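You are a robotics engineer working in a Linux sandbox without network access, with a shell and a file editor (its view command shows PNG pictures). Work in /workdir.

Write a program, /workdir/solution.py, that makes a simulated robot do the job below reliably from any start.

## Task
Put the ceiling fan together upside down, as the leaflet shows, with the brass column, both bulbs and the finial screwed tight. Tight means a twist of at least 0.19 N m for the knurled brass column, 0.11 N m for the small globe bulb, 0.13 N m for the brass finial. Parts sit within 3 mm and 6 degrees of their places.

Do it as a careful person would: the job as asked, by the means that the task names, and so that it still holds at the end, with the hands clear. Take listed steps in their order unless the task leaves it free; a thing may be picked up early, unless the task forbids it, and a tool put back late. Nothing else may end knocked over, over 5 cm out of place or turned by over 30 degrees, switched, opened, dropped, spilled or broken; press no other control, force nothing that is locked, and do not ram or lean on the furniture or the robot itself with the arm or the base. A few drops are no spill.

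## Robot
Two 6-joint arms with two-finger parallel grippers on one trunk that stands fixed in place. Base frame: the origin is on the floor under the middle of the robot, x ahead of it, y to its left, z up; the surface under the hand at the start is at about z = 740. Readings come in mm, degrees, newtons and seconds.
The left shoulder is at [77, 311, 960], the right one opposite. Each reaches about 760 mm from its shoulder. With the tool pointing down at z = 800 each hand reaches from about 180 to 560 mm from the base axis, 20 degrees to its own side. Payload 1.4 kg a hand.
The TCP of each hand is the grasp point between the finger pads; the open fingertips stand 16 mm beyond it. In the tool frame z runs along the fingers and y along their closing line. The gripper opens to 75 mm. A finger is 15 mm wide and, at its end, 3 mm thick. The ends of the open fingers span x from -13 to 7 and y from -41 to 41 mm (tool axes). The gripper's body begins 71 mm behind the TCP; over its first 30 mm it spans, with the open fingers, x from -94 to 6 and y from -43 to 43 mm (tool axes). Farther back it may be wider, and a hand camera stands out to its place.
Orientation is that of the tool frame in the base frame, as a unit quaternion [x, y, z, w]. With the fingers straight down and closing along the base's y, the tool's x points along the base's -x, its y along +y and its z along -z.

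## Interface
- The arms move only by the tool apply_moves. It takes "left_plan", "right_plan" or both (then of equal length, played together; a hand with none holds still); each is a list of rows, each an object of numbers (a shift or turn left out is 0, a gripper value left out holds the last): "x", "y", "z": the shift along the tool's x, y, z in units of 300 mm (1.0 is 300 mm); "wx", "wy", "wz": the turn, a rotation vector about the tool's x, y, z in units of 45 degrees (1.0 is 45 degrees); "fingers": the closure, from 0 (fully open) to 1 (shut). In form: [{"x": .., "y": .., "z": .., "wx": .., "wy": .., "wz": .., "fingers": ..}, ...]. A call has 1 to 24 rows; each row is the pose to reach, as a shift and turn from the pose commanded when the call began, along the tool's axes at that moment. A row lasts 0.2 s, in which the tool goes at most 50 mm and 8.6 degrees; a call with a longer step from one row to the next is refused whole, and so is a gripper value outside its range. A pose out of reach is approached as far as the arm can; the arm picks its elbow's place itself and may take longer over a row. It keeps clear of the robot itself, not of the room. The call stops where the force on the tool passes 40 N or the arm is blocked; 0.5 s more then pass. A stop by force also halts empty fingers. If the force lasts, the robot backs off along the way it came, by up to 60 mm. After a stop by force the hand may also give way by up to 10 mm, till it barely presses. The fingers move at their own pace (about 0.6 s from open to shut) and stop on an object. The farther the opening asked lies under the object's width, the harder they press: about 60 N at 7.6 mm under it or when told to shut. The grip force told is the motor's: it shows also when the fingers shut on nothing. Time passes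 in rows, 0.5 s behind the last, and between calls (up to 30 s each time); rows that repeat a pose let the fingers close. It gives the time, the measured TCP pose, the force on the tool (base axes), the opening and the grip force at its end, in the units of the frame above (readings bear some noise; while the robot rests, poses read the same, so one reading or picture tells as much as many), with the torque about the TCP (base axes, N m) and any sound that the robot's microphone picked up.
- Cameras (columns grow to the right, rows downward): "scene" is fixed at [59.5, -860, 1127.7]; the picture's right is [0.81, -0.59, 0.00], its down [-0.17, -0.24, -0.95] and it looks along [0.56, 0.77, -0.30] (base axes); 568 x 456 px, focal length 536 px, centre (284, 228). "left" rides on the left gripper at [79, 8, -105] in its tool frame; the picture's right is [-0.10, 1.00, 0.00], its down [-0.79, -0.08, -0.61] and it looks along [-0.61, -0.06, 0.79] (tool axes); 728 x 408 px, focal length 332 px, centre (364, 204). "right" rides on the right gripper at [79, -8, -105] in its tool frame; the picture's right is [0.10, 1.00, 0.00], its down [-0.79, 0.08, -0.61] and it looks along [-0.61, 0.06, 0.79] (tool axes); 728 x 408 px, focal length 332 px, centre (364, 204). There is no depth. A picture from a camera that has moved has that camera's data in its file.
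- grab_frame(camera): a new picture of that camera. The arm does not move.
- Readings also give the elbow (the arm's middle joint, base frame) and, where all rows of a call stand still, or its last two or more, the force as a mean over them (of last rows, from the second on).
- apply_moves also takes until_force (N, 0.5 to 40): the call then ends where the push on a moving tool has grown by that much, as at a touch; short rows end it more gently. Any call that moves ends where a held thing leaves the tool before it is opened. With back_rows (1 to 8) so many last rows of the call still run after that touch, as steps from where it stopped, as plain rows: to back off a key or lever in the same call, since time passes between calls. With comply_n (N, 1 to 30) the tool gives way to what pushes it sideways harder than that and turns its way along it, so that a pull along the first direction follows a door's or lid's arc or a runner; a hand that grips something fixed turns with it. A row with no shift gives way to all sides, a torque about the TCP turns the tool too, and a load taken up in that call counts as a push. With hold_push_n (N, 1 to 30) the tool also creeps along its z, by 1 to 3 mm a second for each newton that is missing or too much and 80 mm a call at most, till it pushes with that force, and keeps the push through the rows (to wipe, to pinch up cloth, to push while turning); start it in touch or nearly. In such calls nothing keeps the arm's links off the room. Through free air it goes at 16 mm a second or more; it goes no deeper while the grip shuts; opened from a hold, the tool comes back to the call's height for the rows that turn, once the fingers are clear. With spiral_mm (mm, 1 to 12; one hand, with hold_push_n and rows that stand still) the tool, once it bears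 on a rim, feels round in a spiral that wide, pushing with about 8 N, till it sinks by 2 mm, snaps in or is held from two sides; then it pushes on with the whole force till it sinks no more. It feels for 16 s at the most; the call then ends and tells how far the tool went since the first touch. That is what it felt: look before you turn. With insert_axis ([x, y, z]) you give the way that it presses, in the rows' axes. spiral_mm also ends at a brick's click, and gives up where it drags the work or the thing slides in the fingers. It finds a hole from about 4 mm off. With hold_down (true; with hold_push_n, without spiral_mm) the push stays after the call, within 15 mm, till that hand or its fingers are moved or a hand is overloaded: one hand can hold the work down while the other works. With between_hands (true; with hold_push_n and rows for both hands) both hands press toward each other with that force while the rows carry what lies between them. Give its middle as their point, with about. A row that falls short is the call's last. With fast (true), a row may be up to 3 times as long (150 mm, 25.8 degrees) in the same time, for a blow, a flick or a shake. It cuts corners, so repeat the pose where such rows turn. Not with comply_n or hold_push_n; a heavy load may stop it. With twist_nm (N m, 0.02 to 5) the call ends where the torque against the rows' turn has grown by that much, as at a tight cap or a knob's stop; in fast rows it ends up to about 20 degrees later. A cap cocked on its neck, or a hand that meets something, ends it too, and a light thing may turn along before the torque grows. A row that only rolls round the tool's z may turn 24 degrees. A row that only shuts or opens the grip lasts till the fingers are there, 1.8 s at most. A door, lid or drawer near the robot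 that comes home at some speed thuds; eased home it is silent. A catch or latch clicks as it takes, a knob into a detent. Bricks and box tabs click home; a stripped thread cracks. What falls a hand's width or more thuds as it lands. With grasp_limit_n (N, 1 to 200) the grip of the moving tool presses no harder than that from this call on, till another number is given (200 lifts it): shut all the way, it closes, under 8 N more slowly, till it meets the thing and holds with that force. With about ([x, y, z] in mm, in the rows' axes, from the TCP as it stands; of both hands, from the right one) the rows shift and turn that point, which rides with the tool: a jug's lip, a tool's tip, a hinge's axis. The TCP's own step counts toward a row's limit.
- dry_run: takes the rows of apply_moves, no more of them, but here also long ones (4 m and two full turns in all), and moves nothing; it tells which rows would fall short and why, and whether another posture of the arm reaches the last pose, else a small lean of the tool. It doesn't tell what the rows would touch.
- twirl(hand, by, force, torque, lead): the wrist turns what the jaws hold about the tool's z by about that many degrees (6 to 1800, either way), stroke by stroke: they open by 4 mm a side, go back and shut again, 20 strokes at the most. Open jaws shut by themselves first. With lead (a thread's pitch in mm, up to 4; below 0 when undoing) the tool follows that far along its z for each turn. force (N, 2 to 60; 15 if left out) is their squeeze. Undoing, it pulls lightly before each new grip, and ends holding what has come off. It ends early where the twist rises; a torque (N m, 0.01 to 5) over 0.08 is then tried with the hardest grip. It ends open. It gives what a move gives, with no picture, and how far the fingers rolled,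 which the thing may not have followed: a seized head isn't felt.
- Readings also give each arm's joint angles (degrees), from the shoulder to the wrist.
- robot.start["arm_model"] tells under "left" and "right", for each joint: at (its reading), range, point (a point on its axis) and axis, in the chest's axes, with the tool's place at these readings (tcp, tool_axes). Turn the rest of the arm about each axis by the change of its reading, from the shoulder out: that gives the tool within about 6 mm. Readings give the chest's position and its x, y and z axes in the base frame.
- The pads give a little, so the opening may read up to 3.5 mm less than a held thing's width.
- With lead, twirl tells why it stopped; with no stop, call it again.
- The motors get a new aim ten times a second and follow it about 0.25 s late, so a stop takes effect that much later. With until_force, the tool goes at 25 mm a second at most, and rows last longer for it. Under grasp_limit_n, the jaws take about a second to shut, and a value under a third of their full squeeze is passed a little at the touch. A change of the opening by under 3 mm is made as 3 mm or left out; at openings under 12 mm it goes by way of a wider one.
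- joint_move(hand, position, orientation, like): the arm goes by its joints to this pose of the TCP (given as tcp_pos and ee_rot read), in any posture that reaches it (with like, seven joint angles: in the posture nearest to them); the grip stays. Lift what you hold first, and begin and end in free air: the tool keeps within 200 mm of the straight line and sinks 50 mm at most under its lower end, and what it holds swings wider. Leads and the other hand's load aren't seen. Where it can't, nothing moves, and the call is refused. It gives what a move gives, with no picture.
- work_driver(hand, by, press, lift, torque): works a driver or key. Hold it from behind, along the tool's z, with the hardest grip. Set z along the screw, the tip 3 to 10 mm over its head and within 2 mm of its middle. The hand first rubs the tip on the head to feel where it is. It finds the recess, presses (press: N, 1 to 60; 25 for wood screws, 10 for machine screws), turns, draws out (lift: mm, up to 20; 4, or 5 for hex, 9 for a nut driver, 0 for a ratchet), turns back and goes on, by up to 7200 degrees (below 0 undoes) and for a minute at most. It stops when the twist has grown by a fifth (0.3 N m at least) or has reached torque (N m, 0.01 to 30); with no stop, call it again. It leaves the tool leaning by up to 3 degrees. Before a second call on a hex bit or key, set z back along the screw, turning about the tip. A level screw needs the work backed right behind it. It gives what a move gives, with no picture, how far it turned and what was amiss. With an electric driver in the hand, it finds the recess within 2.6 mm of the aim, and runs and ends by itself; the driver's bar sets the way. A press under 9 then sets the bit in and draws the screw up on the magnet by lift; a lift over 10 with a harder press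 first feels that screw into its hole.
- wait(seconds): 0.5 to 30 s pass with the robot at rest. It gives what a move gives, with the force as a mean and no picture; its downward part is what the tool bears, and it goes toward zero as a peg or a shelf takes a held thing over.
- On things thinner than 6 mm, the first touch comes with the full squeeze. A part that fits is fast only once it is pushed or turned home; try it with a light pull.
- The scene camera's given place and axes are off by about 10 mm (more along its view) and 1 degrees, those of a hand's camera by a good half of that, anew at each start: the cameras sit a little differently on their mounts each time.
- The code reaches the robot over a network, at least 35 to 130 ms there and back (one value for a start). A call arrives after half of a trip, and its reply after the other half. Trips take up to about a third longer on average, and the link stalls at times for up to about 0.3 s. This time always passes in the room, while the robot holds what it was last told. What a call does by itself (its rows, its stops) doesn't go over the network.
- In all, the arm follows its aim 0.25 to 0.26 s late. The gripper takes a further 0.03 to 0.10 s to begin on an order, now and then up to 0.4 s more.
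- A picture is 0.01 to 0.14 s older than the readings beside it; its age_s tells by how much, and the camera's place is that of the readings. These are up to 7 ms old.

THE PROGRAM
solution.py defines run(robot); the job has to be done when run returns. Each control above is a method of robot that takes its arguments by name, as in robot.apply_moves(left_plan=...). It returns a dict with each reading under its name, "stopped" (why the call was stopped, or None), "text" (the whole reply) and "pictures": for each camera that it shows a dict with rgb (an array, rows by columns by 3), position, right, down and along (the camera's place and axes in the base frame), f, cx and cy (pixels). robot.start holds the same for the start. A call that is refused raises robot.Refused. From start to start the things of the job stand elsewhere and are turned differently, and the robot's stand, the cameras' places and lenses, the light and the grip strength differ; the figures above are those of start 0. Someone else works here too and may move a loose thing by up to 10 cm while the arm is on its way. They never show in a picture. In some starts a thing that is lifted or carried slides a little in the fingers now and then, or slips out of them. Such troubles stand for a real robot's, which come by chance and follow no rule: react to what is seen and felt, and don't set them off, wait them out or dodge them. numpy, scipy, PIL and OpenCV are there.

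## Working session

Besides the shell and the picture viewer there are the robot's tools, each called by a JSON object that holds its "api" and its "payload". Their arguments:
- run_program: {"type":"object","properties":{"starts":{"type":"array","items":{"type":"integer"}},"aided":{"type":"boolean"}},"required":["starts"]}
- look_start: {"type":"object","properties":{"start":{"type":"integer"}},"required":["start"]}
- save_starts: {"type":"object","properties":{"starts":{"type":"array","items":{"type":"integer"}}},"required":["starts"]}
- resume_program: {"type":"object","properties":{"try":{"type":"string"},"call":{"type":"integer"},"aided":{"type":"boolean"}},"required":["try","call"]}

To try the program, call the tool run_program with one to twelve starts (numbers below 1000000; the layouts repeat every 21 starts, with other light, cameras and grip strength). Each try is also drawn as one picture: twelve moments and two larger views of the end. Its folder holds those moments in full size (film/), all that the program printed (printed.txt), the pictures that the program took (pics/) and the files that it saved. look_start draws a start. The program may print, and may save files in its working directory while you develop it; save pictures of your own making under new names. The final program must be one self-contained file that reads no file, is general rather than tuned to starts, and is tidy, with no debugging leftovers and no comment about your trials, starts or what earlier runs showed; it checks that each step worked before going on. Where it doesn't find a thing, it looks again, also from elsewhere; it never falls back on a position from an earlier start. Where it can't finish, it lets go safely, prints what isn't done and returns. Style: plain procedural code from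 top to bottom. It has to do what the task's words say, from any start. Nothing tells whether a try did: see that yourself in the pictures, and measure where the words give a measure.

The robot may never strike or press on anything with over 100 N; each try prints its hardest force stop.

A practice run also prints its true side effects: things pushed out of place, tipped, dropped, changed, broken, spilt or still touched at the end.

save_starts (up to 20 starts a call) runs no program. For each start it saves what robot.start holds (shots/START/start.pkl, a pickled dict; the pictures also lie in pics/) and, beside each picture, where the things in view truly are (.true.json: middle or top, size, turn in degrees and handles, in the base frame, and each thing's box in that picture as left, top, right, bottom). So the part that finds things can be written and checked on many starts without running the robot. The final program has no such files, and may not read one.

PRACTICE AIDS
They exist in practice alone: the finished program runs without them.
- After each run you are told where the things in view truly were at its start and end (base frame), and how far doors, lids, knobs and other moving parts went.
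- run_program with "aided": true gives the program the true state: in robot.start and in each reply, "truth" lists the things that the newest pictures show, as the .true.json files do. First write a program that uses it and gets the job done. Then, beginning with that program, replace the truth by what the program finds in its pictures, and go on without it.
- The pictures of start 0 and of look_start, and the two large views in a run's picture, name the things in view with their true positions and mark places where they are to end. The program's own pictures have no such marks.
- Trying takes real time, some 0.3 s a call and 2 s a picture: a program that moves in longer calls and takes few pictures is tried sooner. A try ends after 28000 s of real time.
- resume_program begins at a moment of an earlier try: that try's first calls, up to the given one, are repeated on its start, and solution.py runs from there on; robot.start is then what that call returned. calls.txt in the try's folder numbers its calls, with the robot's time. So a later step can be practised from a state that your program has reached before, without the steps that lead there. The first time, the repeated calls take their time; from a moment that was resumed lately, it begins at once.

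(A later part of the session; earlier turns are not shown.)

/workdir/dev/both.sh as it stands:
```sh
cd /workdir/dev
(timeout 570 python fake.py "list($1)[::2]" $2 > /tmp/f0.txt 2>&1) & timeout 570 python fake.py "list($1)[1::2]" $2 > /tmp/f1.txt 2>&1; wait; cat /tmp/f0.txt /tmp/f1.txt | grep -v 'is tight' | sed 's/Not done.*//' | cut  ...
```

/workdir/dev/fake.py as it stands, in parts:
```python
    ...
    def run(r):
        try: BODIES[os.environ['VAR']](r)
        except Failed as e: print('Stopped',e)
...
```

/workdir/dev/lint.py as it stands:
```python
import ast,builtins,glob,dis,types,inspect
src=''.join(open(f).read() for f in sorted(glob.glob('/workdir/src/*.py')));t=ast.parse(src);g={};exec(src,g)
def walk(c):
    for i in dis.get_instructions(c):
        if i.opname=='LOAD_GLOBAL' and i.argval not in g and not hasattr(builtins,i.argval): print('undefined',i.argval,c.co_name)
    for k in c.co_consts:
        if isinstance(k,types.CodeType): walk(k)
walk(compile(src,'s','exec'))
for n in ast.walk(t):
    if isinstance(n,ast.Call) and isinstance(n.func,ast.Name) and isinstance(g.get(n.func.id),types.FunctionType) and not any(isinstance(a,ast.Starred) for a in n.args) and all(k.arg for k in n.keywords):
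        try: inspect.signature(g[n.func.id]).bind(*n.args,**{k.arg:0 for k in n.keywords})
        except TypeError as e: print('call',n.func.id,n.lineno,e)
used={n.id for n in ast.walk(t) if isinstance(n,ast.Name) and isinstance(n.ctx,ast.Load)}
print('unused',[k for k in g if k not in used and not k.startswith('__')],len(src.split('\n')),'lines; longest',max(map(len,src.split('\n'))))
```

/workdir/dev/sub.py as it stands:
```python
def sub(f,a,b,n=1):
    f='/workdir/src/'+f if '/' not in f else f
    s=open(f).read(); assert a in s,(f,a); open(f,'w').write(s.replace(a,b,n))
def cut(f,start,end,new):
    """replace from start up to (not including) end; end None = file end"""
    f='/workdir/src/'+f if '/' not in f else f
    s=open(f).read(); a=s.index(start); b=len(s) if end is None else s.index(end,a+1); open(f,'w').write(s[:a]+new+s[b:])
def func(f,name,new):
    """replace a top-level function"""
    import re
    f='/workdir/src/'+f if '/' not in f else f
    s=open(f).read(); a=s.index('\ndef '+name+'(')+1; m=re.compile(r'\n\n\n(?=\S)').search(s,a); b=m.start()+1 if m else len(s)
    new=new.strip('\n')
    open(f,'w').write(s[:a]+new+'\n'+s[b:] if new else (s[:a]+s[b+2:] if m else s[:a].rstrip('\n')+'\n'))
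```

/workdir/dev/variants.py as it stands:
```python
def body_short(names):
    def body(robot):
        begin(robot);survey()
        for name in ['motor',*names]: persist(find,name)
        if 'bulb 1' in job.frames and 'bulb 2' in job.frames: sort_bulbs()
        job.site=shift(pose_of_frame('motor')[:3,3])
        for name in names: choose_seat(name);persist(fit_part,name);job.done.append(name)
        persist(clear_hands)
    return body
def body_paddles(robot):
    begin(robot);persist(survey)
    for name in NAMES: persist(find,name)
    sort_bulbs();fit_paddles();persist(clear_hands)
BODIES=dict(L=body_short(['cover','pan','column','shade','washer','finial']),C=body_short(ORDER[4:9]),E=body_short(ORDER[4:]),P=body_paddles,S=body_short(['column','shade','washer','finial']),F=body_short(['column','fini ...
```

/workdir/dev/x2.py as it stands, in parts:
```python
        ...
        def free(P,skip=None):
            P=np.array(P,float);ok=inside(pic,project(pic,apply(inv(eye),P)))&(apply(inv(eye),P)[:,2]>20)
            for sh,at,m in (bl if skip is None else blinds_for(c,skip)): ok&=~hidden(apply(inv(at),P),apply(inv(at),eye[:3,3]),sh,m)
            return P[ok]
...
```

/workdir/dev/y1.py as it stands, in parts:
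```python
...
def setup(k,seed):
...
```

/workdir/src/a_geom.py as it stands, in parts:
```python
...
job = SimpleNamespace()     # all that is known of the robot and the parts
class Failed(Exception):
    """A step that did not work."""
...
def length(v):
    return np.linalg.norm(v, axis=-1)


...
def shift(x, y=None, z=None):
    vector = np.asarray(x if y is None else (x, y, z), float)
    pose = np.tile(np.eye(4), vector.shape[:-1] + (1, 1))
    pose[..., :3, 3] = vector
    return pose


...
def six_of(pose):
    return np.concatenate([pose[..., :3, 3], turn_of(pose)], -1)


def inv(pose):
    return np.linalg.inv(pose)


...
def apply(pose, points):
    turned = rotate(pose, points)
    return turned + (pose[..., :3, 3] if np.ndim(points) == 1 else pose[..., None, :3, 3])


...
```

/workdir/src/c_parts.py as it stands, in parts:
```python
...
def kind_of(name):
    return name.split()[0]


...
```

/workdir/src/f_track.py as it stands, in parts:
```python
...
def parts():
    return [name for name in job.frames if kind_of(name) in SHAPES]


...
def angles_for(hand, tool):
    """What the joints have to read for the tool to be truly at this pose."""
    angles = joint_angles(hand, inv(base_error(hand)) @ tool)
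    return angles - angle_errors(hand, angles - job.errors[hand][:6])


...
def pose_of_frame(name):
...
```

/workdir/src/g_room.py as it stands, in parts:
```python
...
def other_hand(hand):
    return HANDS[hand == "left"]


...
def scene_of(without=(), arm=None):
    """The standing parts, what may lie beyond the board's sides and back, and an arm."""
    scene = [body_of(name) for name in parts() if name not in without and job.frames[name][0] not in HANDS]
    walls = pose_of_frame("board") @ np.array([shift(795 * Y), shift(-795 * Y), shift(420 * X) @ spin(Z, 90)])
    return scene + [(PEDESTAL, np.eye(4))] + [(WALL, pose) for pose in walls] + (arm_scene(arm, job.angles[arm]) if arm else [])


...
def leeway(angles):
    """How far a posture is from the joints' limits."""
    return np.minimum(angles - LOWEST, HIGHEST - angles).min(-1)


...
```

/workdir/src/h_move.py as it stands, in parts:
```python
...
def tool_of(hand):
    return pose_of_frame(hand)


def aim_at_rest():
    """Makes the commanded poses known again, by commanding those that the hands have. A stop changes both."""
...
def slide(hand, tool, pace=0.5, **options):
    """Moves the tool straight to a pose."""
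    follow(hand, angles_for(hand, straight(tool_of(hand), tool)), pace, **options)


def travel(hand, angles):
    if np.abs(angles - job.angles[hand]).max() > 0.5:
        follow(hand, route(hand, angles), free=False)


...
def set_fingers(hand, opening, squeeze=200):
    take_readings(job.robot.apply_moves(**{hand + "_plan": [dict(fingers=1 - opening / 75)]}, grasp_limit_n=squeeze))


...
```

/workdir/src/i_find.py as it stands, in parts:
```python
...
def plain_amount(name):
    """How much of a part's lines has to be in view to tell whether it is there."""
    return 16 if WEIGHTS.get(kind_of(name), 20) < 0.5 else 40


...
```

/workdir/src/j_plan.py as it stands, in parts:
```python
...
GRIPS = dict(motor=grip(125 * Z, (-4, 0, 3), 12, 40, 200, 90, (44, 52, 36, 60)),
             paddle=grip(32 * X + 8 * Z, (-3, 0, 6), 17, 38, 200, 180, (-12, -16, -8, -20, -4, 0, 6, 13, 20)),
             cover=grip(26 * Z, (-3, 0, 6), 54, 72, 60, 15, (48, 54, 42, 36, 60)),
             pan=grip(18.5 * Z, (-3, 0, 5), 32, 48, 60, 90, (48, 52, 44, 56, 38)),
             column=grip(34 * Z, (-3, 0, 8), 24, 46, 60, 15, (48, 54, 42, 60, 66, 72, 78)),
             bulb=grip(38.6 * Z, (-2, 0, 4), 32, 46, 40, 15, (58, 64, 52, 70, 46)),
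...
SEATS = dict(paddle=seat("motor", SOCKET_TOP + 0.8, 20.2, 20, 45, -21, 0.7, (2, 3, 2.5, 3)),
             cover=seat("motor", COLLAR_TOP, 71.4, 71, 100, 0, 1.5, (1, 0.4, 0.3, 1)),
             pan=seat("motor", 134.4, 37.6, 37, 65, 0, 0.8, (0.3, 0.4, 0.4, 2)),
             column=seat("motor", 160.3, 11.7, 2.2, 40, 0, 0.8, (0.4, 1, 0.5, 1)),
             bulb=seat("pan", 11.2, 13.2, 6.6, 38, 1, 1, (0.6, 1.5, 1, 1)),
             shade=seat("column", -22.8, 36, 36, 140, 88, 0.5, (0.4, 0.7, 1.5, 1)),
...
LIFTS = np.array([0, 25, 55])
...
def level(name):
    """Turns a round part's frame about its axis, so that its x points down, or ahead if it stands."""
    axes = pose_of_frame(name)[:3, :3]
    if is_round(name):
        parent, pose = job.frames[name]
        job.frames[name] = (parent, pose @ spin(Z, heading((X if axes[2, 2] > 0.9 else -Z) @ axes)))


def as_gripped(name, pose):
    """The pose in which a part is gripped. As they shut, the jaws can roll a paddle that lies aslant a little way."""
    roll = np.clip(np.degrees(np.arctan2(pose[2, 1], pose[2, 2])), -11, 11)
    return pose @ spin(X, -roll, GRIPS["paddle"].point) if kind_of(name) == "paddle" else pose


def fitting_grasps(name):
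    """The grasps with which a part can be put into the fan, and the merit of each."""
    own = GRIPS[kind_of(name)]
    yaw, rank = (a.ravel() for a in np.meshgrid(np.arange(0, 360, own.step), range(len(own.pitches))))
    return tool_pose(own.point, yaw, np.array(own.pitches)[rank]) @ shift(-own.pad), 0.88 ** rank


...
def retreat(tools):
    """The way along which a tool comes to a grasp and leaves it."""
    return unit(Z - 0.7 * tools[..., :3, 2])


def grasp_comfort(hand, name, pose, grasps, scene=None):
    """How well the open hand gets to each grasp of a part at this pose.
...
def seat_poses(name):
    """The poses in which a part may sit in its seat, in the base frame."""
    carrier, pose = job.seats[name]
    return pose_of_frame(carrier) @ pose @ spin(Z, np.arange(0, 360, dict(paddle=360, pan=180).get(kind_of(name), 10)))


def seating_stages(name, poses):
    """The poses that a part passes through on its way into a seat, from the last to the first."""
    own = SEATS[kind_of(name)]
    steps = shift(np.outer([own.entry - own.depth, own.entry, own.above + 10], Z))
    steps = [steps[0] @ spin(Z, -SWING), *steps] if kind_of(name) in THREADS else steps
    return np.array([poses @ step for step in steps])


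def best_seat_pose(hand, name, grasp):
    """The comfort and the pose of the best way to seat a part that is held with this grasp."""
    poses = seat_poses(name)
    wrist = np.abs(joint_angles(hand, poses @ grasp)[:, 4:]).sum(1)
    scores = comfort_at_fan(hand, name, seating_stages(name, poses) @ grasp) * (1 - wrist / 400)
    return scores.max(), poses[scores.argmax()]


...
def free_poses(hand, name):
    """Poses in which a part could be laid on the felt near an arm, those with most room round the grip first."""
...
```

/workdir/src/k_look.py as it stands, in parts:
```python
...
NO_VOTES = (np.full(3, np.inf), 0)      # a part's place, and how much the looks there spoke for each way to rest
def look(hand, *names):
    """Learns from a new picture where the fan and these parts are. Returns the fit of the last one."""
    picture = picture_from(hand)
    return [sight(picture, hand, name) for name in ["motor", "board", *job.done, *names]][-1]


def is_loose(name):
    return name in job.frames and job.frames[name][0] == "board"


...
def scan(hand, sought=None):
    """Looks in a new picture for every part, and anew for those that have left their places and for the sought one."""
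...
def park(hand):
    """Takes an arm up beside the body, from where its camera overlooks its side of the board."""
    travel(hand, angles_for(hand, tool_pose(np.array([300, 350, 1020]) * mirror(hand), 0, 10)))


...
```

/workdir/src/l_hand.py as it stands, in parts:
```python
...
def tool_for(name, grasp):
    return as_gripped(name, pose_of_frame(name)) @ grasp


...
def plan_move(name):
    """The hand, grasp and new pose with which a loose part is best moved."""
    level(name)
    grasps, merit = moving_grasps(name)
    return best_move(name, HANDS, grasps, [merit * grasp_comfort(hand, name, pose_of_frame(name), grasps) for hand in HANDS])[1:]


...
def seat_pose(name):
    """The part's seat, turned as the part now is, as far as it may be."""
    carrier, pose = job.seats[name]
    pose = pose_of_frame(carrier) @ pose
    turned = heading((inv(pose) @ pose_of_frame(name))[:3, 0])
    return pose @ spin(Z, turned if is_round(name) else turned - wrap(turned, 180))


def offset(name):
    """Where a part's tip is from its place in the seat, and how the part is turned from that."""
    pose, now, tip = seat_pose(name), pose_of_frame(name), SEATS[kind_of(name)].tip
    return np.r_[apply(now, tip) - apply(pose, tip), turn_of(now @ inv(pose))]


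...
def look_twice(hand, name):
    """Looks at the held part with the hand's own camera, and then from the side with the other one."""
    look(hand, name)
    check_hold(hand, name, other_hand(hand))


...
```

```bash
cd /workdir/dev; cat > e6.py <<'EOF'
from sub import *
func('l_hand.py','approach','''
def approach(hand, name, grasp):
    """Brings the open fingers round a part, by way of a close look at it. Once they are round it, they turn no more."""
    park(other_hand(hand))
    aim_at_rest()
    set_fingers(hand, GRIPS[kind_of(name)].opening)
    tool = tool_for(name, grasp)
    way, pad = retreat(tool), apply(inv(grasp), GRIPS[kind_of(name)].point)
    travel(hand, angles_for(hand, shift(way * LIFTS[-1]) @ tool))
    scan(hand, name)
    if is_loose(name):
        level(name)
        moved_by, turned_by = length(six_of(inv(tool) @ tool_for(name, grasp)).reshape(2, 3))
        able = moved_by < 3 and turned_by < 6 or grasp_comfort(hand, name, pose_of_frame(name), grasp[None])[0]
        if moved_by > 15 or turned_by > 20 or not able:
            raise Failed("the %s lies otherwise than it seemed" % name)
        job.votes[name] = NO_VOTES
    tool = tool_for(name, grasp)
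    for back, pace in [(18, 0.5)] + 3 * [(0, 0.3)]:
        slide(hand, shift(way * back) @ tool, pace)
        seen = look(hand, name)
        if is_loose(name) and seen.share < 0.22 and seen.amount > plain_amount(name):
            raise Failed("the %s is not where it was" % name)
        tool = tool_for(name, grasp) if back else shift(apply(tool_for(name, grasp) - tool, pad)) @ tool
        if length((tool_of(hand) - tool)[:3, 3]) < 2.2:
            return
    if is_loose(name) and length(apply(tool_of(hand) - tool, pad)) > 7:
        raise Failed("the fingers can't get round the %s" % name)
''')
func('l_hand.py','lower','''
def lower(hand, name):
    """Lets an entered part down onto its seat, the last stretch from a rest.

    Where it catches, it is pushed harder and in shorter steps, as an arm that lags presses sideways too.
    If it stays caught, it is lifted a little to come free.
    """
    push = 1
    for _ in range(20):
        height, seated = offset(name)[2], seat_pose(name) @ inv(job.frames[name][1])
        if push > 8:
            aim, push = min(height + 8, SEATS[kind_of(name)].entry - 4), 0
        else:
            aim = max(height - 20 / push ** 1.5, 10 if height > 16 else -4)
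        slide(hand, shift(aim * Z) @ seated, 0.15, push=-push * Z, free=False)
        if not 1 < offset(name)[2] < height - 3:
            look_twice(hand, name)
            if offset(name)[2] < 1.5:
                return
        push = 1 if offset(name)[2] < height - 3 else max(2 * push, 1)
    raise Failed("the %s won't go down" % name)
''')
EOF
python e6.py; python lint.py; grep -h SOUND ../runs/021_start*/trace.txt | sed 's/^ *[0-9.]* *//' | sort | uniq -c | cut -c1-150; cat ../src/a_geom.py; sed -n 1,59p ../src/c_parts.py
```

```text
unused [] 2234 lines; longest 129
      1 SOUND heard: thud
from contextlib import suppress
from functools import lru_cache
from types import SimpleNamespace

import cv2
import numpy as np
from scipy.linalg import block_diag
from scipy.sparse.csgraph import dijkstra
from scipy.spatial import ConvexHull
from scipy.spatial.transform import Rotation

X, Y, Z = np.eye(3)
job = SimpleNamespace()     # all that is known of the robot and the parts


class Failed(Exception):
    """A step that did not work."""


# ---------------------------------------------------------------- geometry
# Poses are 4 x 4 matrices, or stacks of them; lengths are in mm and angles in degrees.

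def length(v):
    return np.linalg.norm(v, axis=-1)


def unit(v):
    v = np.asarray(v, float)
    return v / np.maximum(length(v), 1e-9)[..., None]


def shift(x, y=None, z=None):
    vector = np.asarray(x if y is None else (x, y, z), float)
    pose = np.tile(np.eye(4), vector.shape[:-1] + (1, 1))
    pose[..., :3, 3] = vector
    return pose


def turn(vector, about=None):
    """The rotation by a rotation vector, about the origin or a given point."""
    vector = np.asarray(vector, float)
    pose = shift(0 * vector)
    matrices = Rotation.from_rotvec(np.radians(vector.reshape(-1, 3))).as_matrix()
    pose[..., :3, :3] = matrices.reshape(vector.shape + (3,))
    return pose if about is None else shift(about) @ pose @ shift(-np.asarray(about))


def spin(axis, angles, about=None):
    return turn(np.multiply.outer(angles, axis), about)


def turn_of(pose):
    return np.degrees(Rotation.from_matrix(pose[..., :3, :3]).as_rotvec())


def nudge(six, about=(0, 0, 0)):
    """A turn about a point and a shift, as one pose."""
    return shift(six[..., :3]) @ turn(six[..., 3:], about)


def six_of(pose):
    return np.concatenate([pose[..., :3, 3], turn_of(pose)], -1)


def inv(pose):
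    return np.linalg.inv(pose)


def rotate(pose, vectors):
    return np.asarray(vectors, float) @ pose[..., :3, :3].swapaxes(-1, -2)


def apply(pose, points):
    turned = rotate(pose, points)
    return turned + (pose[..., :3, 3] if np.ndim(points) == 1 else pose[..., None, :3, 3])


def heading(v):
    return np.degrees(np.arctan2(v[..., 1], v[..., 0]))


def toward(angle):
    angle = np.radians(angle)
    return np.stack([np.cos(angle), np.sin(angle), 0 * angle], -1)


def wrap(angle, period=360.0):
    return (angle + period / 2) % period - period / 2


def tool_pose(point, yaw, pitch):
    """Fingers down at pitch 0, and level toward yaw at pitch 90."""
    return shift(point) @ spin(Z, yaw) @ spin(Y, 180 - np.asarray(pitch))


# ---------------------------------------------------------------- the parts and the hands
# A round part has its origin at the middle of its lower end, as it sits in the fan.

TABLE, FELT = 740.0, 749.0
SOCKET_AT, SOCKET_TOP, COLLAR_TOP, SPINDLE_TOP, STUD_TOP = 52.0, 85.5, 100.6, 160.0, 172.0
LAMP_AT, LAMP_TOP = 47.1, 24.9
DOWEL = np.array([-190.0, 45, 0])


def motor_shape():
    socket = join(block(-13.7, 13.7, 12.7, 61.9, SOCKET_TOP, tone=-1), outline(rectangle(-9.2, 9.2, 7.8, SOCKET_TOP)))
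    return join(bulk(lathe([(66.5, 0), (86.2, 20), (86.2, 43), (70.1, 61.9)])),
                circle(86.2, 29, (1, 0), step=6), circle(86.2, 36.7, (1, 0), step=6),
                circle(70.1, 61.9, step=5), cylinder(20, 61.9, COLLAR_TOP),
                *[moved(socket, spin(Z, angle) @ shift(SOCKET_AT * X)) for angle in (45, 135, 225, 315)],
                block(-5.87, 5.87, 5.87, COLLAR_TOP, 157.6, tone=-1),
                lathe([(4.4, SPINDLE_TOP), (4.4, STUD_TOP)], sharp=(1,)))


def paddle_shape():
    """Its origin is where the peg leaves the bar, which runs along x."""
    root = 10.7 * toward(np.array([180, 210, 240, 270])) + [63.3, -23.7, 0]
    tip = 34.6 * toward(np.array([270, 292, 315, 338, 360])) + [222.5, -10, 0]
    half = np.vstack([root, tip])
    rim = np.vstack([half, half[::-1] * [1, -1, 1]])
    blade = moved(prism(rim - 3.8 * Z, rim, step=5, sides=False), shift(-0.85 * Z) @ spin(X, 11.6))
    bar = prism(rectangle(-9.6, 126.6, 8.6, 0), rectangle(-9.2, 126.2, 8.2, 12.3))
    return join(bar, block(-8, 8, 6.5, -20, 0), blade)


def pan_shape():
    lamp = join(cylinder(10.2, 3, LAMP_TOP, tone=-1), circle(7.4, LAMP_TOP))
    return join(bulk(cylinder(83.3, 0, 3)), circle(83.3, 11.2, (1, 0), (0, 1), step=5), circle(83.3, 0, (1, 0), step=5),
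                block(-16, 16, 16, 3, 25.9), outline(rectangle(-6.1, 6.1, 6.1, 25.9)),
                moved(lamp, shift(LAMP_AT * Y)), moved(lamp, shift(-LAMP_AT * Y)))


def bulb_shape():
    globe = 16 * toward(np.arange(-30, 91, 10))[:, :2] + [0, 38.6]
    body = join(lathe([(5.3, 1), (5.3, 11)], sharp=(0,)), bulk(lathe([(5.3, 11), (6.9, 18.3)])),
                lathe([(6.9, 18.3), globe[0]]), bulk(lathe(globe)))
    return dict(body, balls=[(38.6 * Z, 16)])


def board_shape():
    """The felt board, with the stands and blocks on it; its origin is at the middle of its top."""
    stand = block(-13.9, 13.9, 12.5, 0, 24.4)
    rest = join(block(-14.8, 14.8, 14.8, 0, 15.8), circle(6.6, 15.8))
    return join(block(-245, 245, 520, -9, 0, step=12, solid=False),
                *[moved(stand, shift(-200.3, y, 0)) for y in (-450, -325, 325, 450)],
                moved(rest, shift(-40, -170, 0)), moved(rest, shift(0, -235, 0)),
                moved(bulk(cylinder(4, 0, 8)), shift(DOWEL)))


SHAPES = dict(
    board=board_shape(), motor=motor_shape(), paddle=paddle_shape(), pan=pan_shape(), bulb=bulb_shape(),
    cover=join(lathe([(67.9, 0), (67.9, 2.8), (28.4, 10.8)], step=4), circle(67.9, 2.8, step=5),
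```

```bash
cd /workdir; cat src/b_shapes.py; awk 'length>120' src/*.py | wc -l; for r in 129 135 138 146; do echo == $r; grep -n -A14 'STOPPED' runs/021_start$r/trace.txt | grep -v '#' | sed 's/  */ /g' | cut -c1-150; done
```

```text
# ---------------------------------------------------------------- shapes
# A shape lists what a camera can see of a part: points on its sharp edges
# (place, tangent, both faces' normals, spacing, tone), points on the outline
# of its round bodies, and convex solids that hide what lies behind them.
# The tone is -1 for a body darker than its surroundings, else 0.

def edge_points(a, b, normal_1, normal_2, step, tone):
    count = max(1, int(length(b - a) / step + 0.37))
    along = ((np.arange(count) + 0.5) / count)[:, None]
    rest = np.r_[unit(b - a), normal_1, normal_2, length(b - a) / count, tone]
    return np.hstack([a + along * (b - a), np.tile(rest, (count, 1))])


def hull_planes(points):
    planes = ConvexHull(points).equations
    return planes[np.sort(np.unique(planes.round(4) + 0.0, axis=0, return_index=True)[1])]


def prism(bottom, top, step=3.0, tone=0, solid=True, sides=True):
    """A body between two polygons, both listed anticlockwise from above."""
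    bottom, top = np.asarray(bottom, float), np.asarray(top, float)
    up = unit(np.cross(top - top.mean(0), np.roll(top, -1, 0) - top).sum(0))
    walls = unit(np.cross(np.roll(bottom, -1, 0) - bottom, top - bottom))
    edges = []
    for i, wall in enumerate(walls):
        k = (i + 1) % len(walls)
        edges.append(edge_points(top[i], top[k], wall, up, step, tone))
        edges.append(edge_points(bottom[i], bottom[k], wall, -up, step, tone))
        if sides:
            edges.append(edge_points(bottom[i], top[i], wall, walls[i - 1], step, tone))
    return dict(edges=np.vstack(edges), rounds=[], solids=[np.vstack([bottom, top])] if solid else [])


def rectangle(x0, x1, half_y, z):
    return np.array([[x0, -half_y, z], [x1, -half_y, z], [x1, half_y, z], [x0, half_y, z]], float)


def block(x0, x1, half_y, z0, z1, **options):
    return prism(rectangle(x0, x1, half_y, z0), rectangle(x0, x1, half_y, z1), **options)


def outline(corners, facing=Z, step=2.5):
    """A closed line on a face, such as the mouth of a hole."""
    pairs = zip(corners, np.roll(corners, -1, 0))
    return dict(edges=np.vstack([edge_points(a, b, facing, facing, step, 0) for a, b in pairs]), rounds=[], solids=[])


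def circle(radius, z, normal_1=(0, 1), normal_2=None, step=2.5, tone=0):
    """A round edge; its faces' normals are given as (outward, upward)."""
    count = 4 * max(3, int(1.57 * radius / step + 0.37))
    out = toward(np.arange(count) * 360 / count)
    normals = [out * n[0] + Z * n[1] for n in (normal_1, normal_1 if normal_2 is None else normal_2)]
    rest = np.tile([2 * np.pi * radius / count, tone], (count, 1))
    return dict(edges=np.hstack([out * radius + Z * z, np.cross(Z, out), *normals, rest]), rounds=[], solids=[])


def lathe(profile, sharp=(), step=2.5, tone=0, solid=True):
    """A convex round body from (radius, z) pairs, upward; sharp lists the pairs that are edges."""
    profile = np.asarray(profile, float)
    runs = np.diff(profile, axis=0)
    normals = np.vstack([[0, -1], unit(runs[:, ::-1] * [1, -1]), [0, 1]])
    rows = []
    for start, run, normal in zip(profile, runs, normals[1:]):
        count = max(1, int(length(run) / step + 0.37))
        rows += [np.r_[start + run * (k + 0.5) / count, normal, length(run) / count, tone] for k in range(count)]
    ring = toward(np.arange(0, 360, 22.5))
    corners = np.vstack([ring * max(r, 0.1) + Z * z for r, z in profile])
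    body = dict(edges=np.zeros((0, 14)), rounds=[(np.eye(4), np.array(rows))], solids=[corners] if solid else [])
    return join(body, *[circle(*profile[i], normals[i], normals[i + 1], step, tone) for i in sharp])


def cylinder(radius, z0, z1, **options):
    return lathe([(radius, z0), (radius, z1)], sharp=(0, 1), **options)


def bulk(shape):
    """The shape as an obstacle only, with no lines."""
    return dict(shape, edges=shape["edges"][:0], rounds=[])


def moved(shape, pose):
    edges = shape["edges"].copy()
    edges[:, :12] = rotate(pose, edges[:, :12].reshape(-1, 3)).reshape(-1, 12)
    edges[:, :3] += pose[:3, 3]
    return dict(edges=edges, rounds=[(pose @ at, rows) for at, rows in shape["rounds"]],
                solids=[apply(pose, corners) for corners in shape["solids"]])


def join(*shapes):
    return dict(edges=np.vstack([s["edges"] for s in shapes]), rounds=sum((s["rounds"] for s in shapes), []),
                solids=sum((s["solids"] for s in shapes), []))


def contour(shape, eye):
    """Points, tangents, outward normals, spacings and tones of the shape's lines, and which ones face the eye."""
    edges = shape["edges"]
    sight = unit(eye - edges[:, :3])
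    facing_1, facing_2 = (sight * edges[:, 6:9]).sum(1), (sight * edges[:, 9:12]).sum(1)
    rim = np.minimum(facing_1, facing_2) < 0
    rows = [np.c_[edges[:, :6], edges[:, 6:9] + edges[:, 9:12], edges[:, 12], edges[:, 13] * rim]]
    shown = [np.maximum(facing_1, facing_2) > 0.06]
    for at, profile in shape["rounds"]:
        local = apply(inv(at), eye)
        radius, z, outward, upward = profile[:, :4].T
        cosine = (radius - upward * (local[2] - z) / np.maximum(outward, 1e-3)) / max(np.hypot(*local[:2]), 1e-3)
        for side in (-1, 1):
            angle = np.arctan2(local[1], local[0]) + side * np.arccos(np.clip(cosine, -1, 1))
            out = np.c_[np.cos(angle), np.sin(angle), 0 * angle]
            points = apply(at, out * radius[:, None] + Z * z[:, None])
            normals = rotate(at, out * outward[:, None] + Z * upward[:, None])
            rows.append(np.c_[points, unit(np.cross(normals, eye - points)), normals, profile[:, 4:]])
            shown.append(np.abs(cosine) < 1)
    for centre, radius in shape.get("balls", ()):
        ray, lean = unit(eye - centre), radius / length(eye - centre)
        first = unit(np.cross(ray, [0.3, 0.5, 0.8]))
        normals = toward(np.arange(0, 360, 10)) @ [first, np.cross(ray, first), ray] * np.sqrt(1 - lean ** 2) + lean * ray
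        rows.append(np.c_[centre + radius * normals, unit(np.cross(normals, ray)), normals, np.tile([radius / 6, 0], (36, 1))])
        shown.append(np.ones(36, bool))
    return np.vstack(rows), np.concatenate(shown)


def hulls(shape):
    """The planes, middle and radius of each solid."""
    if "hulls" not in shape:
        shape["hulls"] = [(hull_planes(c), c.mean(0), length(c - c.mean(0)).max()) for c in shape["solids"]]
    return shape["hulls"]


def hidden(points, eye, shape, margin):
    """Which points lie behind the shape's solids, grown by a margin; all in the shape's frame."""
    behind = np.zeros(len(points), bool)
    rays = eye - points
    ways = unit(rays)
    for planes, middle, radius in hulls(shape):
        offset = middle - eye
        near = np.flatnonzero((offset @ offset - (ways @ offset) ** 2 < (radius + margin) ** 2) & ~behind)
        if len(near):
            depth = margin - points[near] @ planes[:, :3].T - planes[:, 3]
            rate = rays[near] @ planes[:, :3].T
            reach = depth / np.where(np.abs(rate) < 1e-9, 1e-9, rate)
            enter = np.where(rate < 0, reach, 0).max(1)
            leave = np.where(rate >= 0, reach, 1).min(1)
            behind[near] = np.maximum(enter, 0) < np.minimum(leave, 1)
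    return behind


def skin(shape, step):
    """Points spread over the faces of the shape's solids."""
    points = []
    for corners in shape["solids"]:
        for a, b, c in corners[ConvexHull(corners).simplices]:
            count = int(2 * max(length(b - a), length(c - a), length(c - b)) / step) + 1
            u, v = np.tril_indices(count + 1)
            points.append(a + np.outer(u, b - a) / count + np.outer(v, c - b) / count)
    points = np.vstack([*shape["solids"], *points])
    return points[np.unique(np.floor(points / step), axis=0, return_index=True)[1]]
18
== 129
106: 270.6 STOPPED stopped in row 10 (right hand): the arm was blocked; the commanded pose is now the measured one
108- 273.9 = miss_of_motor [-2.1 6.9] 2.0 motor[490 -11 835] y139 t0
110- 278.1 = miss_of_motor [-2.9 7.2] 2.1 motor[490 -11 835] y139 t0
111- 278.1 > put_in paddle 1
112- 278.1 = best_fitting_grasp 0.44 right [419 -493 787 2 -169 2]
113- 278.1 > take right paddle 1 [30 0 14 0 -172 0]
117- 298.9 = close_on F[-0.1 0.3 -0.3] M[-0.01 0.06 -0.02] o17.5 g60 [27 0.1 20.3 -0.2 171.7 -0.7] motor[490 -11 835] y139 t0 paddle[504 404 764] y1 t
--
320: 692.9 STOPPED stopped in row 6 (left hand): the held thing left the tool; the commanded pose is now the measured one
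321- 694.6 FAILED in put_in : the left arm was stopped: stopped in row 6 (left hand): the held thing left the tool; the commanded pose is now the meas
322- 694.6 > clear_hands 
323- 694.6 = forget pan
327- 707.6 > put_in pan
328- 707.6 = best_fitting_grasp 0.33 left [741 354 768 -1 128 1]
329- 707.6 > take left pan [-6 0 19 0 128 0]
333- 721.3 = close_on F[2.7 0.3 0.2] M[-0.12 0.16 0.01] o31.5 g60 [12.1 0.1 17 0.3 -128.1 0.2] motor[484 -4 835] y-173 t0 pan[757 349 762] y-89 t0
== 135
69: 217.8 STOPPED stopped in row 7 (right hand): the held thing left the tool; the commanded pose is now the measured one
70- 219.4 FAILED in take : the right arm was stopped: stopped in row 7 (right hand): the held thing left the tool; the commanded pose is now the measu
71- 219.4 > clear_hands 
72- 219.4 = forget paddle 2
75- 224.5 > shove [490 -36 749 0 0 -43]
76- 224.5 = miss_of_motor [-3.9 -31.6] -3.5 motor[487 -2 835] y-129 t0
78- 235.7 = forget bulb 2
81- 247.3 = close_on F[-0.3 -0.7 -0.2] M[0.11 0.01 0.14] o12.0 g50 [80.1 0 93.4 0.2 -136.5 -0.1] motor[487 -2 835] y-129 t0
82- 247.3 = miss_of_motor [-3.8 -32.2] -3.4 motor[487 -2 835] y-129 t0
83- 247.3 = miss_of_motor [-3.8 -32.2] -3.4 motor[487 -2 835] y-129 t0
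== 138
116: 285.5 STOPPED stopped in row 24 (right hand): the arm was blocked; the commanded pose is now the measured one
118- 288.5 = miss_of_motor [-12.1 3] 43.6 motor[502 2 835] y-78 t0
119- 288.5 = miss_of_motor [-12.1 3] 43.6 motor[502 2 835] y-78 t0
121- 296.0 = miss_of_motor [1.9 -3.3] 0.3 motor[489 7 835] y-35 t0
123- 299.8 = miss_of_motor [1 -2.3] 0.6 motor[489 7 835] y-35 t0
124- 299.8 > put_in paddle 1
125- 299.8 = best_fitting_grasp 0.59 right [359 -456 786 1 -165 3]
126- 299.8 > take right paddle 1 [30 0 14 0 -168 0]
130- 314.9 = close_on F[-0.3 0.1 0.1] M[-0.02 0.03 -0.05] o17.4 g60 [25.2 0.1 20.2 -0.2 168.3 -0.3] motor[489 7 835] y-35 t0 paddle[450 450 764] y1 t3
--
183: 402.7 STOPPED stopped in row 7 (left hand): the held thing left the tool; the commanded pose is now the measured one
184- 404.2 FAILED in take : the left arm was stopped: stopped in row 7 (left hand): the held thing left the tool; the commanded pose is now the measur
185- 404.2 > clear_hands 
186- 404.2 = forget paddle 3
189- 407.7 > shove [478 0 749 0 0 39]
190- 407.7 = miss_of_motor [-2.9 -1.3] -1.9 motor[492 6 835] y-49 t0
191- 407.7 > put_in paddle 3
192- 407.7 = best_fitting_grasp 0.56 left [355 321 791 0 -162 8]
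193- 407.7 > take left paddle 3 [30 0 14 0 -168 0]
== 146
358: 756.5 STOPPED stopped in row 8 (left hand): the held thing left the tool; the commanded pose is now the measured one
359- 758.0 FAILED in put_in : the left arm was stopped: stopped in row 8 (left hand): the held thing left the tool; the commanded pose is now the meas
360- 758.0 > clear_hands 
361- 758.0 = forget column
366- 773.4 > put_in column
367- 773.4 = best_fitting_grasp 0.95 left [485 307 786 0 132 0]
368- 773.4 > take left column [-8 0 37 0 132 0]
372- 789.4 = close_on F[0 -0.1 0] M[0.03 0 -0.01] o22.9 g59 [24.2 0.1 30.7 0.3 -131.8 0] motor[472 3 835] y9 t0 column[491 307 799] y-78 t0
--
636:1351.8 STOPPED stopped in row 5 (left hand): the held thing left the tool; the commanded pose is now the measured one
637-1353.4 FAILED in put_in : the left arm was stopped: stopped in row 5 (left hand): the held thing left the tool; the commanded pose is now the meas
638-1353.4 > clear_hands 
639-1353.4 = forget washer
642-1357.0 > put_in washer
643-1357.0 = best_fitting_grasp 0.76 left [472 374 765 0 134 0]
644-1357.0 > take left washer [-8 0 16 0 134 0]
649-1375.4 = close_on F[-0.7 -0.4 -0.2] M[0.02 -0.04 -0.02] o32.9 g25 [7.9 -0.1 17.8 -0.4 -133.8 -0.3] motor[472 3 835] y7 t0 washer[479 374 753] y-5 
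```

```bash
cd /workdir; python - <<'EOF'
f='src/a_geom.py';s=open(f).read()
doc='''"""Puts the ceiling fan together upside down, in the leaflet's order.

The hands' cameras find the parts by fitting their shapes to the pictures' edges, and a filter keeps track of them
and of the arms' errors. Small parts are laid aside, the motor is slid within reach and turned for each paddle, and
then cover, pan, column, bulbs, shade, washer and finial go on. One hand seats a part while the other one watches.
Every step is checked by sight or by feel, and is tried again if it did not work.
"""
'''
open(f,'w').write(doc+s)
EOF
python dev/lint.py; awk 'length>124 {print FILENAME": "FNR": "$0}' src/*.py; bash dev/both.sh "range(21)" 32 330
```

```text
unused [] 2241 lines; longest 129
src/b_shapes.py: 119:         rows.append(np.c_[centre + radius * normals, unit(np.cross(normals, ray)), normals, np.tile([radius / 6, 0], (36, 1))])
src/c_parts.py: 61:     column=join(lathe([(12.05, 0), (12.05, 54.3), (10.5, 56)], sharp=(0, 2)), lathe([(2.74, 56), (2.74, 99.5), (1.5, 100.9)])),
src/d_edges.py: 154:     return six, np.linalg.inv(normal)[:6, :6], lines["weights"].sum(), np.average(total.clip(0, 1), weights=lines["weights"])
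src/g_room.py: 33:     return [(shape, links[link] @ pose) for shape, link, pose in bodies_of(hand)] + [(berth_shape(78 + job.berth), links[2])]
src/g_room.py: 40:     return scene + [(PEDESTAL, np.eye(4))] + [(WALL, pose) for pose in walls] + (arm_scene(arm, job.angles[arm]) if arm else [])
src/g_room.py: 92:                      (gaps(points[:, tips], scene, 8) - 1) / 7, (gaps(points[:, ~tips], scene + close + ground(), 12) - 2) / 10]
src/h_move.py: 82:     rows = np.maximum.reduce([length(steps[:, :3]) / 34, length(steps[:, 3:]) / 6.5, np.abs(np.diff(path, axis=0)).max(1) / 8])
src/j_plan.py: 113:     merit = (1 - np.abs(angles[:, 4:]).sum(1) / 500) * ((angles[:, 2] - 25) / 13).clip(0, 1) ** 2 * (1 - np.abs(tools[:, 2, 1]))
src/k_look.py: 70:         try_places(picture, camera, name, [("board", pose @ spin(Z, by), spread) for by in (0, -40, -20, 20, 40)], favour=0.13)
src/l_hand.py: 9:     blocked = (leeway(angles) < -3) | (room < np.maximum.accumulate(room).clip(0, 8) - 3) & (np.maximum.accumulate(room) > 0)
src/l_hand.py: 106:     return best_move(name, HANDS, grasps, [merit * grasp_comfort(hand, name, pose_of_frame(name), grasps) for hand in HANDS])[1:]
0 robot 1208 s, cpu 36 s: B1 askew 46 depth 9 | B2 l0.07(g0.61 s0.18 p70)
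2 robot 1197 s, cpu 37 s: B1 askew 44 depth 12
Trying again at 0 s, as the paddle 4 is out of reach.
Trying again at 0 s, as the paddle 4 is out of reach.
Trying again at 0 s, as the paddle 4 is out of reach.
Trying again at 0 s, as the paddle 4 is out of reach.
Stopped, as the paddle 4 is out of reach. 
4 robot 423 s, cpu 25 s: B2 askew 20 depth 12 | P4 l0.02(g0.09 s0.32 p0) | FAILED move_aside the P4 is out of reach
6 robot 1096 s, cpu 33 s: B2 askew 38 depth 4
8 robot 1108 s, cpu 33 s: B1 askew 29 depth 9
10 robot 1186 s, cpu 35 s: 
12 robot 1129 s, cpu 51 s: B1 l0.20(g0.29 s0.99 p70)
14 robot 1189 s, cpu 33 s: B1 askew 46 depth 12
16 robot 1197 s, cpu 30 s: B2 r0.14(g0.23 s0.80 p52)
18 robot 1190 s, cpu 35 s: 
20 robot 1169 s, cpu 45 s: B2 askew 38 depth 4
1 robot 1173 s, cpu 33 s: 
3 robot 1115 s, cpu 27 s: 
5 robot 1191 s, cpu 38 s: B2 l0.10(g0.65 s0.21 p70)
7 robot 1186 s, cpu 29 s: 
9 robot 1134 s, cpu 34 s: P1 r0.12(g0.74 s0.26 p-4)
11 robot 1195 s, cpu 33 s: NEAR right motor -2.7 rise take washer
13 robot 1160 s, cpu 40 s: B2 askew 38 depth 4
15 robot 1141 s, cpu 46 s: B2 askew 38 depth 12
17 robot 1113 s, cpu 40 s: B1 askew 48 depth 12
19 robot 1196 s, cpu 36 s: B2 askew 8 depth 12 | P1 r0.10(g0.86 s0.19 p-4)
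```

```bash
cd /workdir/dev; X=1 python fake.py "[4]" 32 v 2>&1 | tail -22 | cut -c1-220; cat > c4.py <<'EOF'
exec(open('y1.py').read().split("if __name__")[0])
for k in (4,0,20):
  o=[]
  for seed in range(20,60):
    put=setup(k,k+seed);G,m=fitting_grasps('paddle 4');c=grasp_comfort('left','paddle 4',pose_of_frame('paddle 4'),G);o.append((m*c).max())
    if o[-1]<.1: j=(m*c).argmax();print(k,seed,job.errors['left'][[0,1,2,3,4,5,18,19]].round(1),c.round(2)[c>0],angles_for('left',as_gripped('paddle 4',pose_of_frame('paddle 4'))@G[j]).round())
  print(k,np.sort(o).round(2))
EOF
python c4.py
```

```text
Trying again at 0 s, as the paddle 4 is out of reach.
  411 paddle 4 stand [ 0  0 -8]
  411 paddle 4 l0.02(g0.09 s0.32 p0)
  411 
    [-46.  52.  60.  69.  -1. 112.] lee 6 tips 9.0 (np.float64(12.0), 'board')
  411 
    [-46.  51.  57.  73.  -1. 112.] lee 6 tips 9.0 (np.float64(12.0), 'board')
  411 
    [-46.  51.  49.  81.  -1. 112.] lee 6 tips 9.0 (np.float64(12.0), 'board')
  414 FAILED move_aside the paddle 4 is out of reach
Trying again at 0 s, as the paddle 4 is out of reach.
  417 paddle 4 stand [ 0  0 -8]
  417 paddle 4 l0.02(g0.09 s0.32 p0)
  417 
    [-46.  52.  60.  69.  -1. 112.] lee 6 tips 9.0 (np.float64(12.0), 'board')
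  417 
    [-46.  51.  57.  73.  -1. 112.] lee 6 tips 9.0 (np.float64(12.0), 'board')
  417 
    [-46.  51.  49.  81.  -1. 112.] lee 6 tips 9.0 (np.float64(12.0), 'board')
  420 FAILED move_aside the paddle 4 is out of reach
Stopped, as the paddle 4 is out of reach. Not done: paddle 4, cover, pan, column, bulb 1, bulb 2, shade, washer, finial.
4 robot 423 s, cpu 22 s: 
4 [0.3  0.3  0.3  0.3  0.3  0.3  0.33 0.34 0.34 0.34 0.34 0.34 0.34 0.34 0.34 0.34 0.34 0.34 0.34 0.34 0.34 0.34 0.34 0.34 0.34 0.34 0.34 0.34 0.34 0.34 0.34 0.35 0.35 0.35 0.35 0.35 0.35 0.35 0.35
 0.39]
0 [0.61 0.61 0.61 0.61 0.62 0.62 0.62 0.62 0.62 0.62 0.65 0.65 0.66 0.66 0.66 0.66 0.66 0.66 0.66 0.66 0.66 0.66 0.67 0.67 0.67 0.67 0.67 0.67 0.67 0.67 0.67 0.67 0.67 0.67 0.67 0.67 0.67 0.68 0.68
 0.68]
20 [0.67 0.67 0.67 0.67 0.67 0.67 0.67 0.67 0.67 0.67 0.67 0.67 0.67 0.67 0.67 0.67 0.67 0.67 0.67 0.67 0.67 0.67 0.67 0.67 0.67 0.67 0.67 0.67 0.67 0.67 0.67 0.68 0.68 0.68 0.68 0.68 0.68 0.68 0.68
 0.68]
```

```bash
cd /workdir/dev; cat > c5.py <<'EOF'
import sys
sys.argv=['fake.py','[]','32']
exec(open('fake.py').read())
setup(4,36);job.last_seen={};job.shunned=[]
def begin(robot): pass
def put_in(name,_p=put_in):
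    if name=='paddle 4':
        G,m=fitting_grasps(name);h='left'
        print({n:pose_of_frame(n)[:2,3].round() for n in parts() if is_loose(n)})
        print('all',grasp_comfort(h,name,pose_of_frame(name),G).round(2))
        for n in parts():
            if n!=name:
                c=grasp_comfort(h,name,pose_of_frame(name),G,scene_of([name,n]))
                if c.max()>.2: print(n,c.round(2))
        for g in G[::2][:0]: pass
        print([round(best_seat_pose(h,name,g)[0],2) for g in G])
        print(len(free_poses(h,name)),plan_move(name)[0])
        raise SystemExit
    _p(name)
run(None)
EOF
python c5.py 2>&1 | tail -12 | cut -c1-600
```

```text
paddle 3 [0.   0.   0.   0.   0.   0.   0.   0.   0.   0.   0.09 0.   0.74 0.   0.74 0.   0.73 0.  ]
motor [0.   0.   0.   0.   0.   0.   0.   0.   0.   0.   0.09 0.   0.74 0.   0.74 0.   0.73 0.  ]
cover [0.   0.   0.   0.   0.   0.   0.   0.   0.   0.   0.09 0.   0.74 0.   0.74 0.   0.73 0.  ]
pan [0.   0.   0.   0.   0.   0.   0.   0.   0.   0.   0.09 0.   0.74 0.   0.74 0.   0.73 0.  ]
shade [0.   0.   0.   0.   0.   0.   0.   0.   0.   0.   0.09 0.   0.74 0.   0.74 0.   0.73 0.  ]
washer [0.   0.   0.   0.   0.   0.   0.   0.   0.   0.   0.09 0.   0.74 0.   0.74 0.   0.73 0.  ]
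column [0.   0.   0.   0.   0.   0.   0.   0.   0.   0.   0.09 0.   0.74 0.   0.74 0.   0.73 0.  ]
bulb 1 [0.   0.   0.   0.   0.   0.   0.   0.   0.   0.   0.09 0.   0.74 0.   0.74 0.   0.73 0.  ]
bulb 2 [0.   0.   0.   0.   0.   0.   0.   0.   0.   0.   0.09 0.   0.74 0.   0.74 0.   0.73 0.  ]
finial [0.   0.   0.   0.   0.   0.   0.   0.   0.   0.   0.09 0.   0.74 0.   0.74 0.   0.73 0.  ]
[np.float64(0.53), np.float64(0.0), np.float64(0.59), np.float64(0.0), np.float64(0.47), np.float64(0.0), np.float64(0.64), np.float64(0.0), np.float64(0.4), np.float64(0.0), np.float64(0.32), np.float64(0.0), np.float64(0.0), np.float64(0.0), np.float64(0.0), np.float64(0.33), np.float64(0.0), np.float64(0.79)]
1 None
```

```bash
cd /workdir/dev; python - <<'EOF'
s=open('c5.py').read()
a=s.index("        for n in parts():\n            if n!=name");b=s.index("        raise SystemExit")
s=s[:a]+'''        T=as_gripped(name,pose_of_frame(name))@G
        for k in range(0,12,2):
            st=shift(np.multiply.outer(LIFTS,retreat(T[k])))@T[k];A=angles_for(h,st);print(k,A[0].round(),leeway(A).round(1),A[2].round())
        for k in (11,13,15,17,12,14,16): print(k,angles_for(h,T[k]).round())
        print([ (k,round(best_seat_pose(h,name,G[k])[0],2)) for k in (10,12,14,16)], six_of(pose_of_frame('motor')).round(),job.errors[h][:6].round(1),job.errors[h][18:].round(1))
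        for k in (10,12,14): print(k,angles_for(h,seating_stages(name,seat_poses(name))[:,0]@G[k]).round())
'''+s[b:]
open('c5.py','w').write(s)
EOF
python c5.py 2>&1 | tail -32 | cut -c1-400
```

```text
{'paddle 4': array([410., 514.]), 'motor': array([502.,  -0.]), 'cover': array([565., 135.]), 'pan': array([740., 340.]), 'shade': array([ 743., -467.]), 'washer': array([481., 387.]), 'column': array([395.,  -5.]), 'bulb 1': array([ 365., -420.]), 'bulb 2': array([ 402., -277.]), 'finial': array([396., 342.])}
all [0.   0.   0.   0.   0.   0.   0.   0.   0.   0.   0.09 0.   0.74 0.   0.74 0.   0.73 0.  ]
0 [27. 87. 14. 99. -1. 34.] [-10.9 -13.5 -16.6] [ 27.  81.  14. 105.  -1.  34.]
2 [ 26.  87.  14. 101.  -3.  33.] [-13.4 -16.  -18.9] [ 26.  82.  14. 107.  -3.  33.]
4 [28. 86. 14. 96.  1. 35.] [ -8.4 -11.1 -14.3] [ 28.  80.  14. 102.   1.  35.]
6 [ 26.  88.  14. 104.  -5.  33.] [-15.8 -18.4 -21.3] [ 25.  83.  14. 109.  -5.  32.]
8 [29. 74. 37. 82.  3. 35.] [  5.7  -0.5 -11.9] [ 29.  79.  14. 100.   3.  36.]
10 [29. 68. 48. 74.  5. 36.] [14.1  9.3  2.4] [30. 67. 38. 86.  5. 36.]
11 [  36.   51.   81.   59.    4. -138.]
13 [  34.   55.   72.   68.    0. -139.]
15 [  33.   61.   61.   79.   -4. -141.]
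17 [  31.   69.   45.   91.   -8. -143.]
12 [31. 61. 61. 64.  8. 36.]
14 [32. 54. 72. 53. 13. 37.]
16 [34. 49. 82. 43. 17. 37.]
[(10, np.float64(0.32)), (12, np.float64(0.0)), (14, np.float64(0.0)), (16, np.float64(0.0))] [502.  -0. 749.   0.   0.  67.] [-0.6 -0.2 -0.2 -0.7  1.7  0.3] [-3.3 -2.4 -1.5  0.  -0.9]
10 [[-46.  52.  60.  69.  -1. 112.]
 [-46.  51.  57.  73.  -1. 112.]
 [-46.  51.  49.  81.  -1. 112.]]
12 [[-44.  55.  54.  75.   4. 114.]
 [-44.  55.  50.  80.   4. 114.]
 [-44.  56.  39.  88.   4. 114.]]
14 [[-41.  60.  44.  83.  11. 116.]
 [-41.  60.  38.  88.  11. 117.]
 [-41.  69.  14. 104.  11. 117.]]
```

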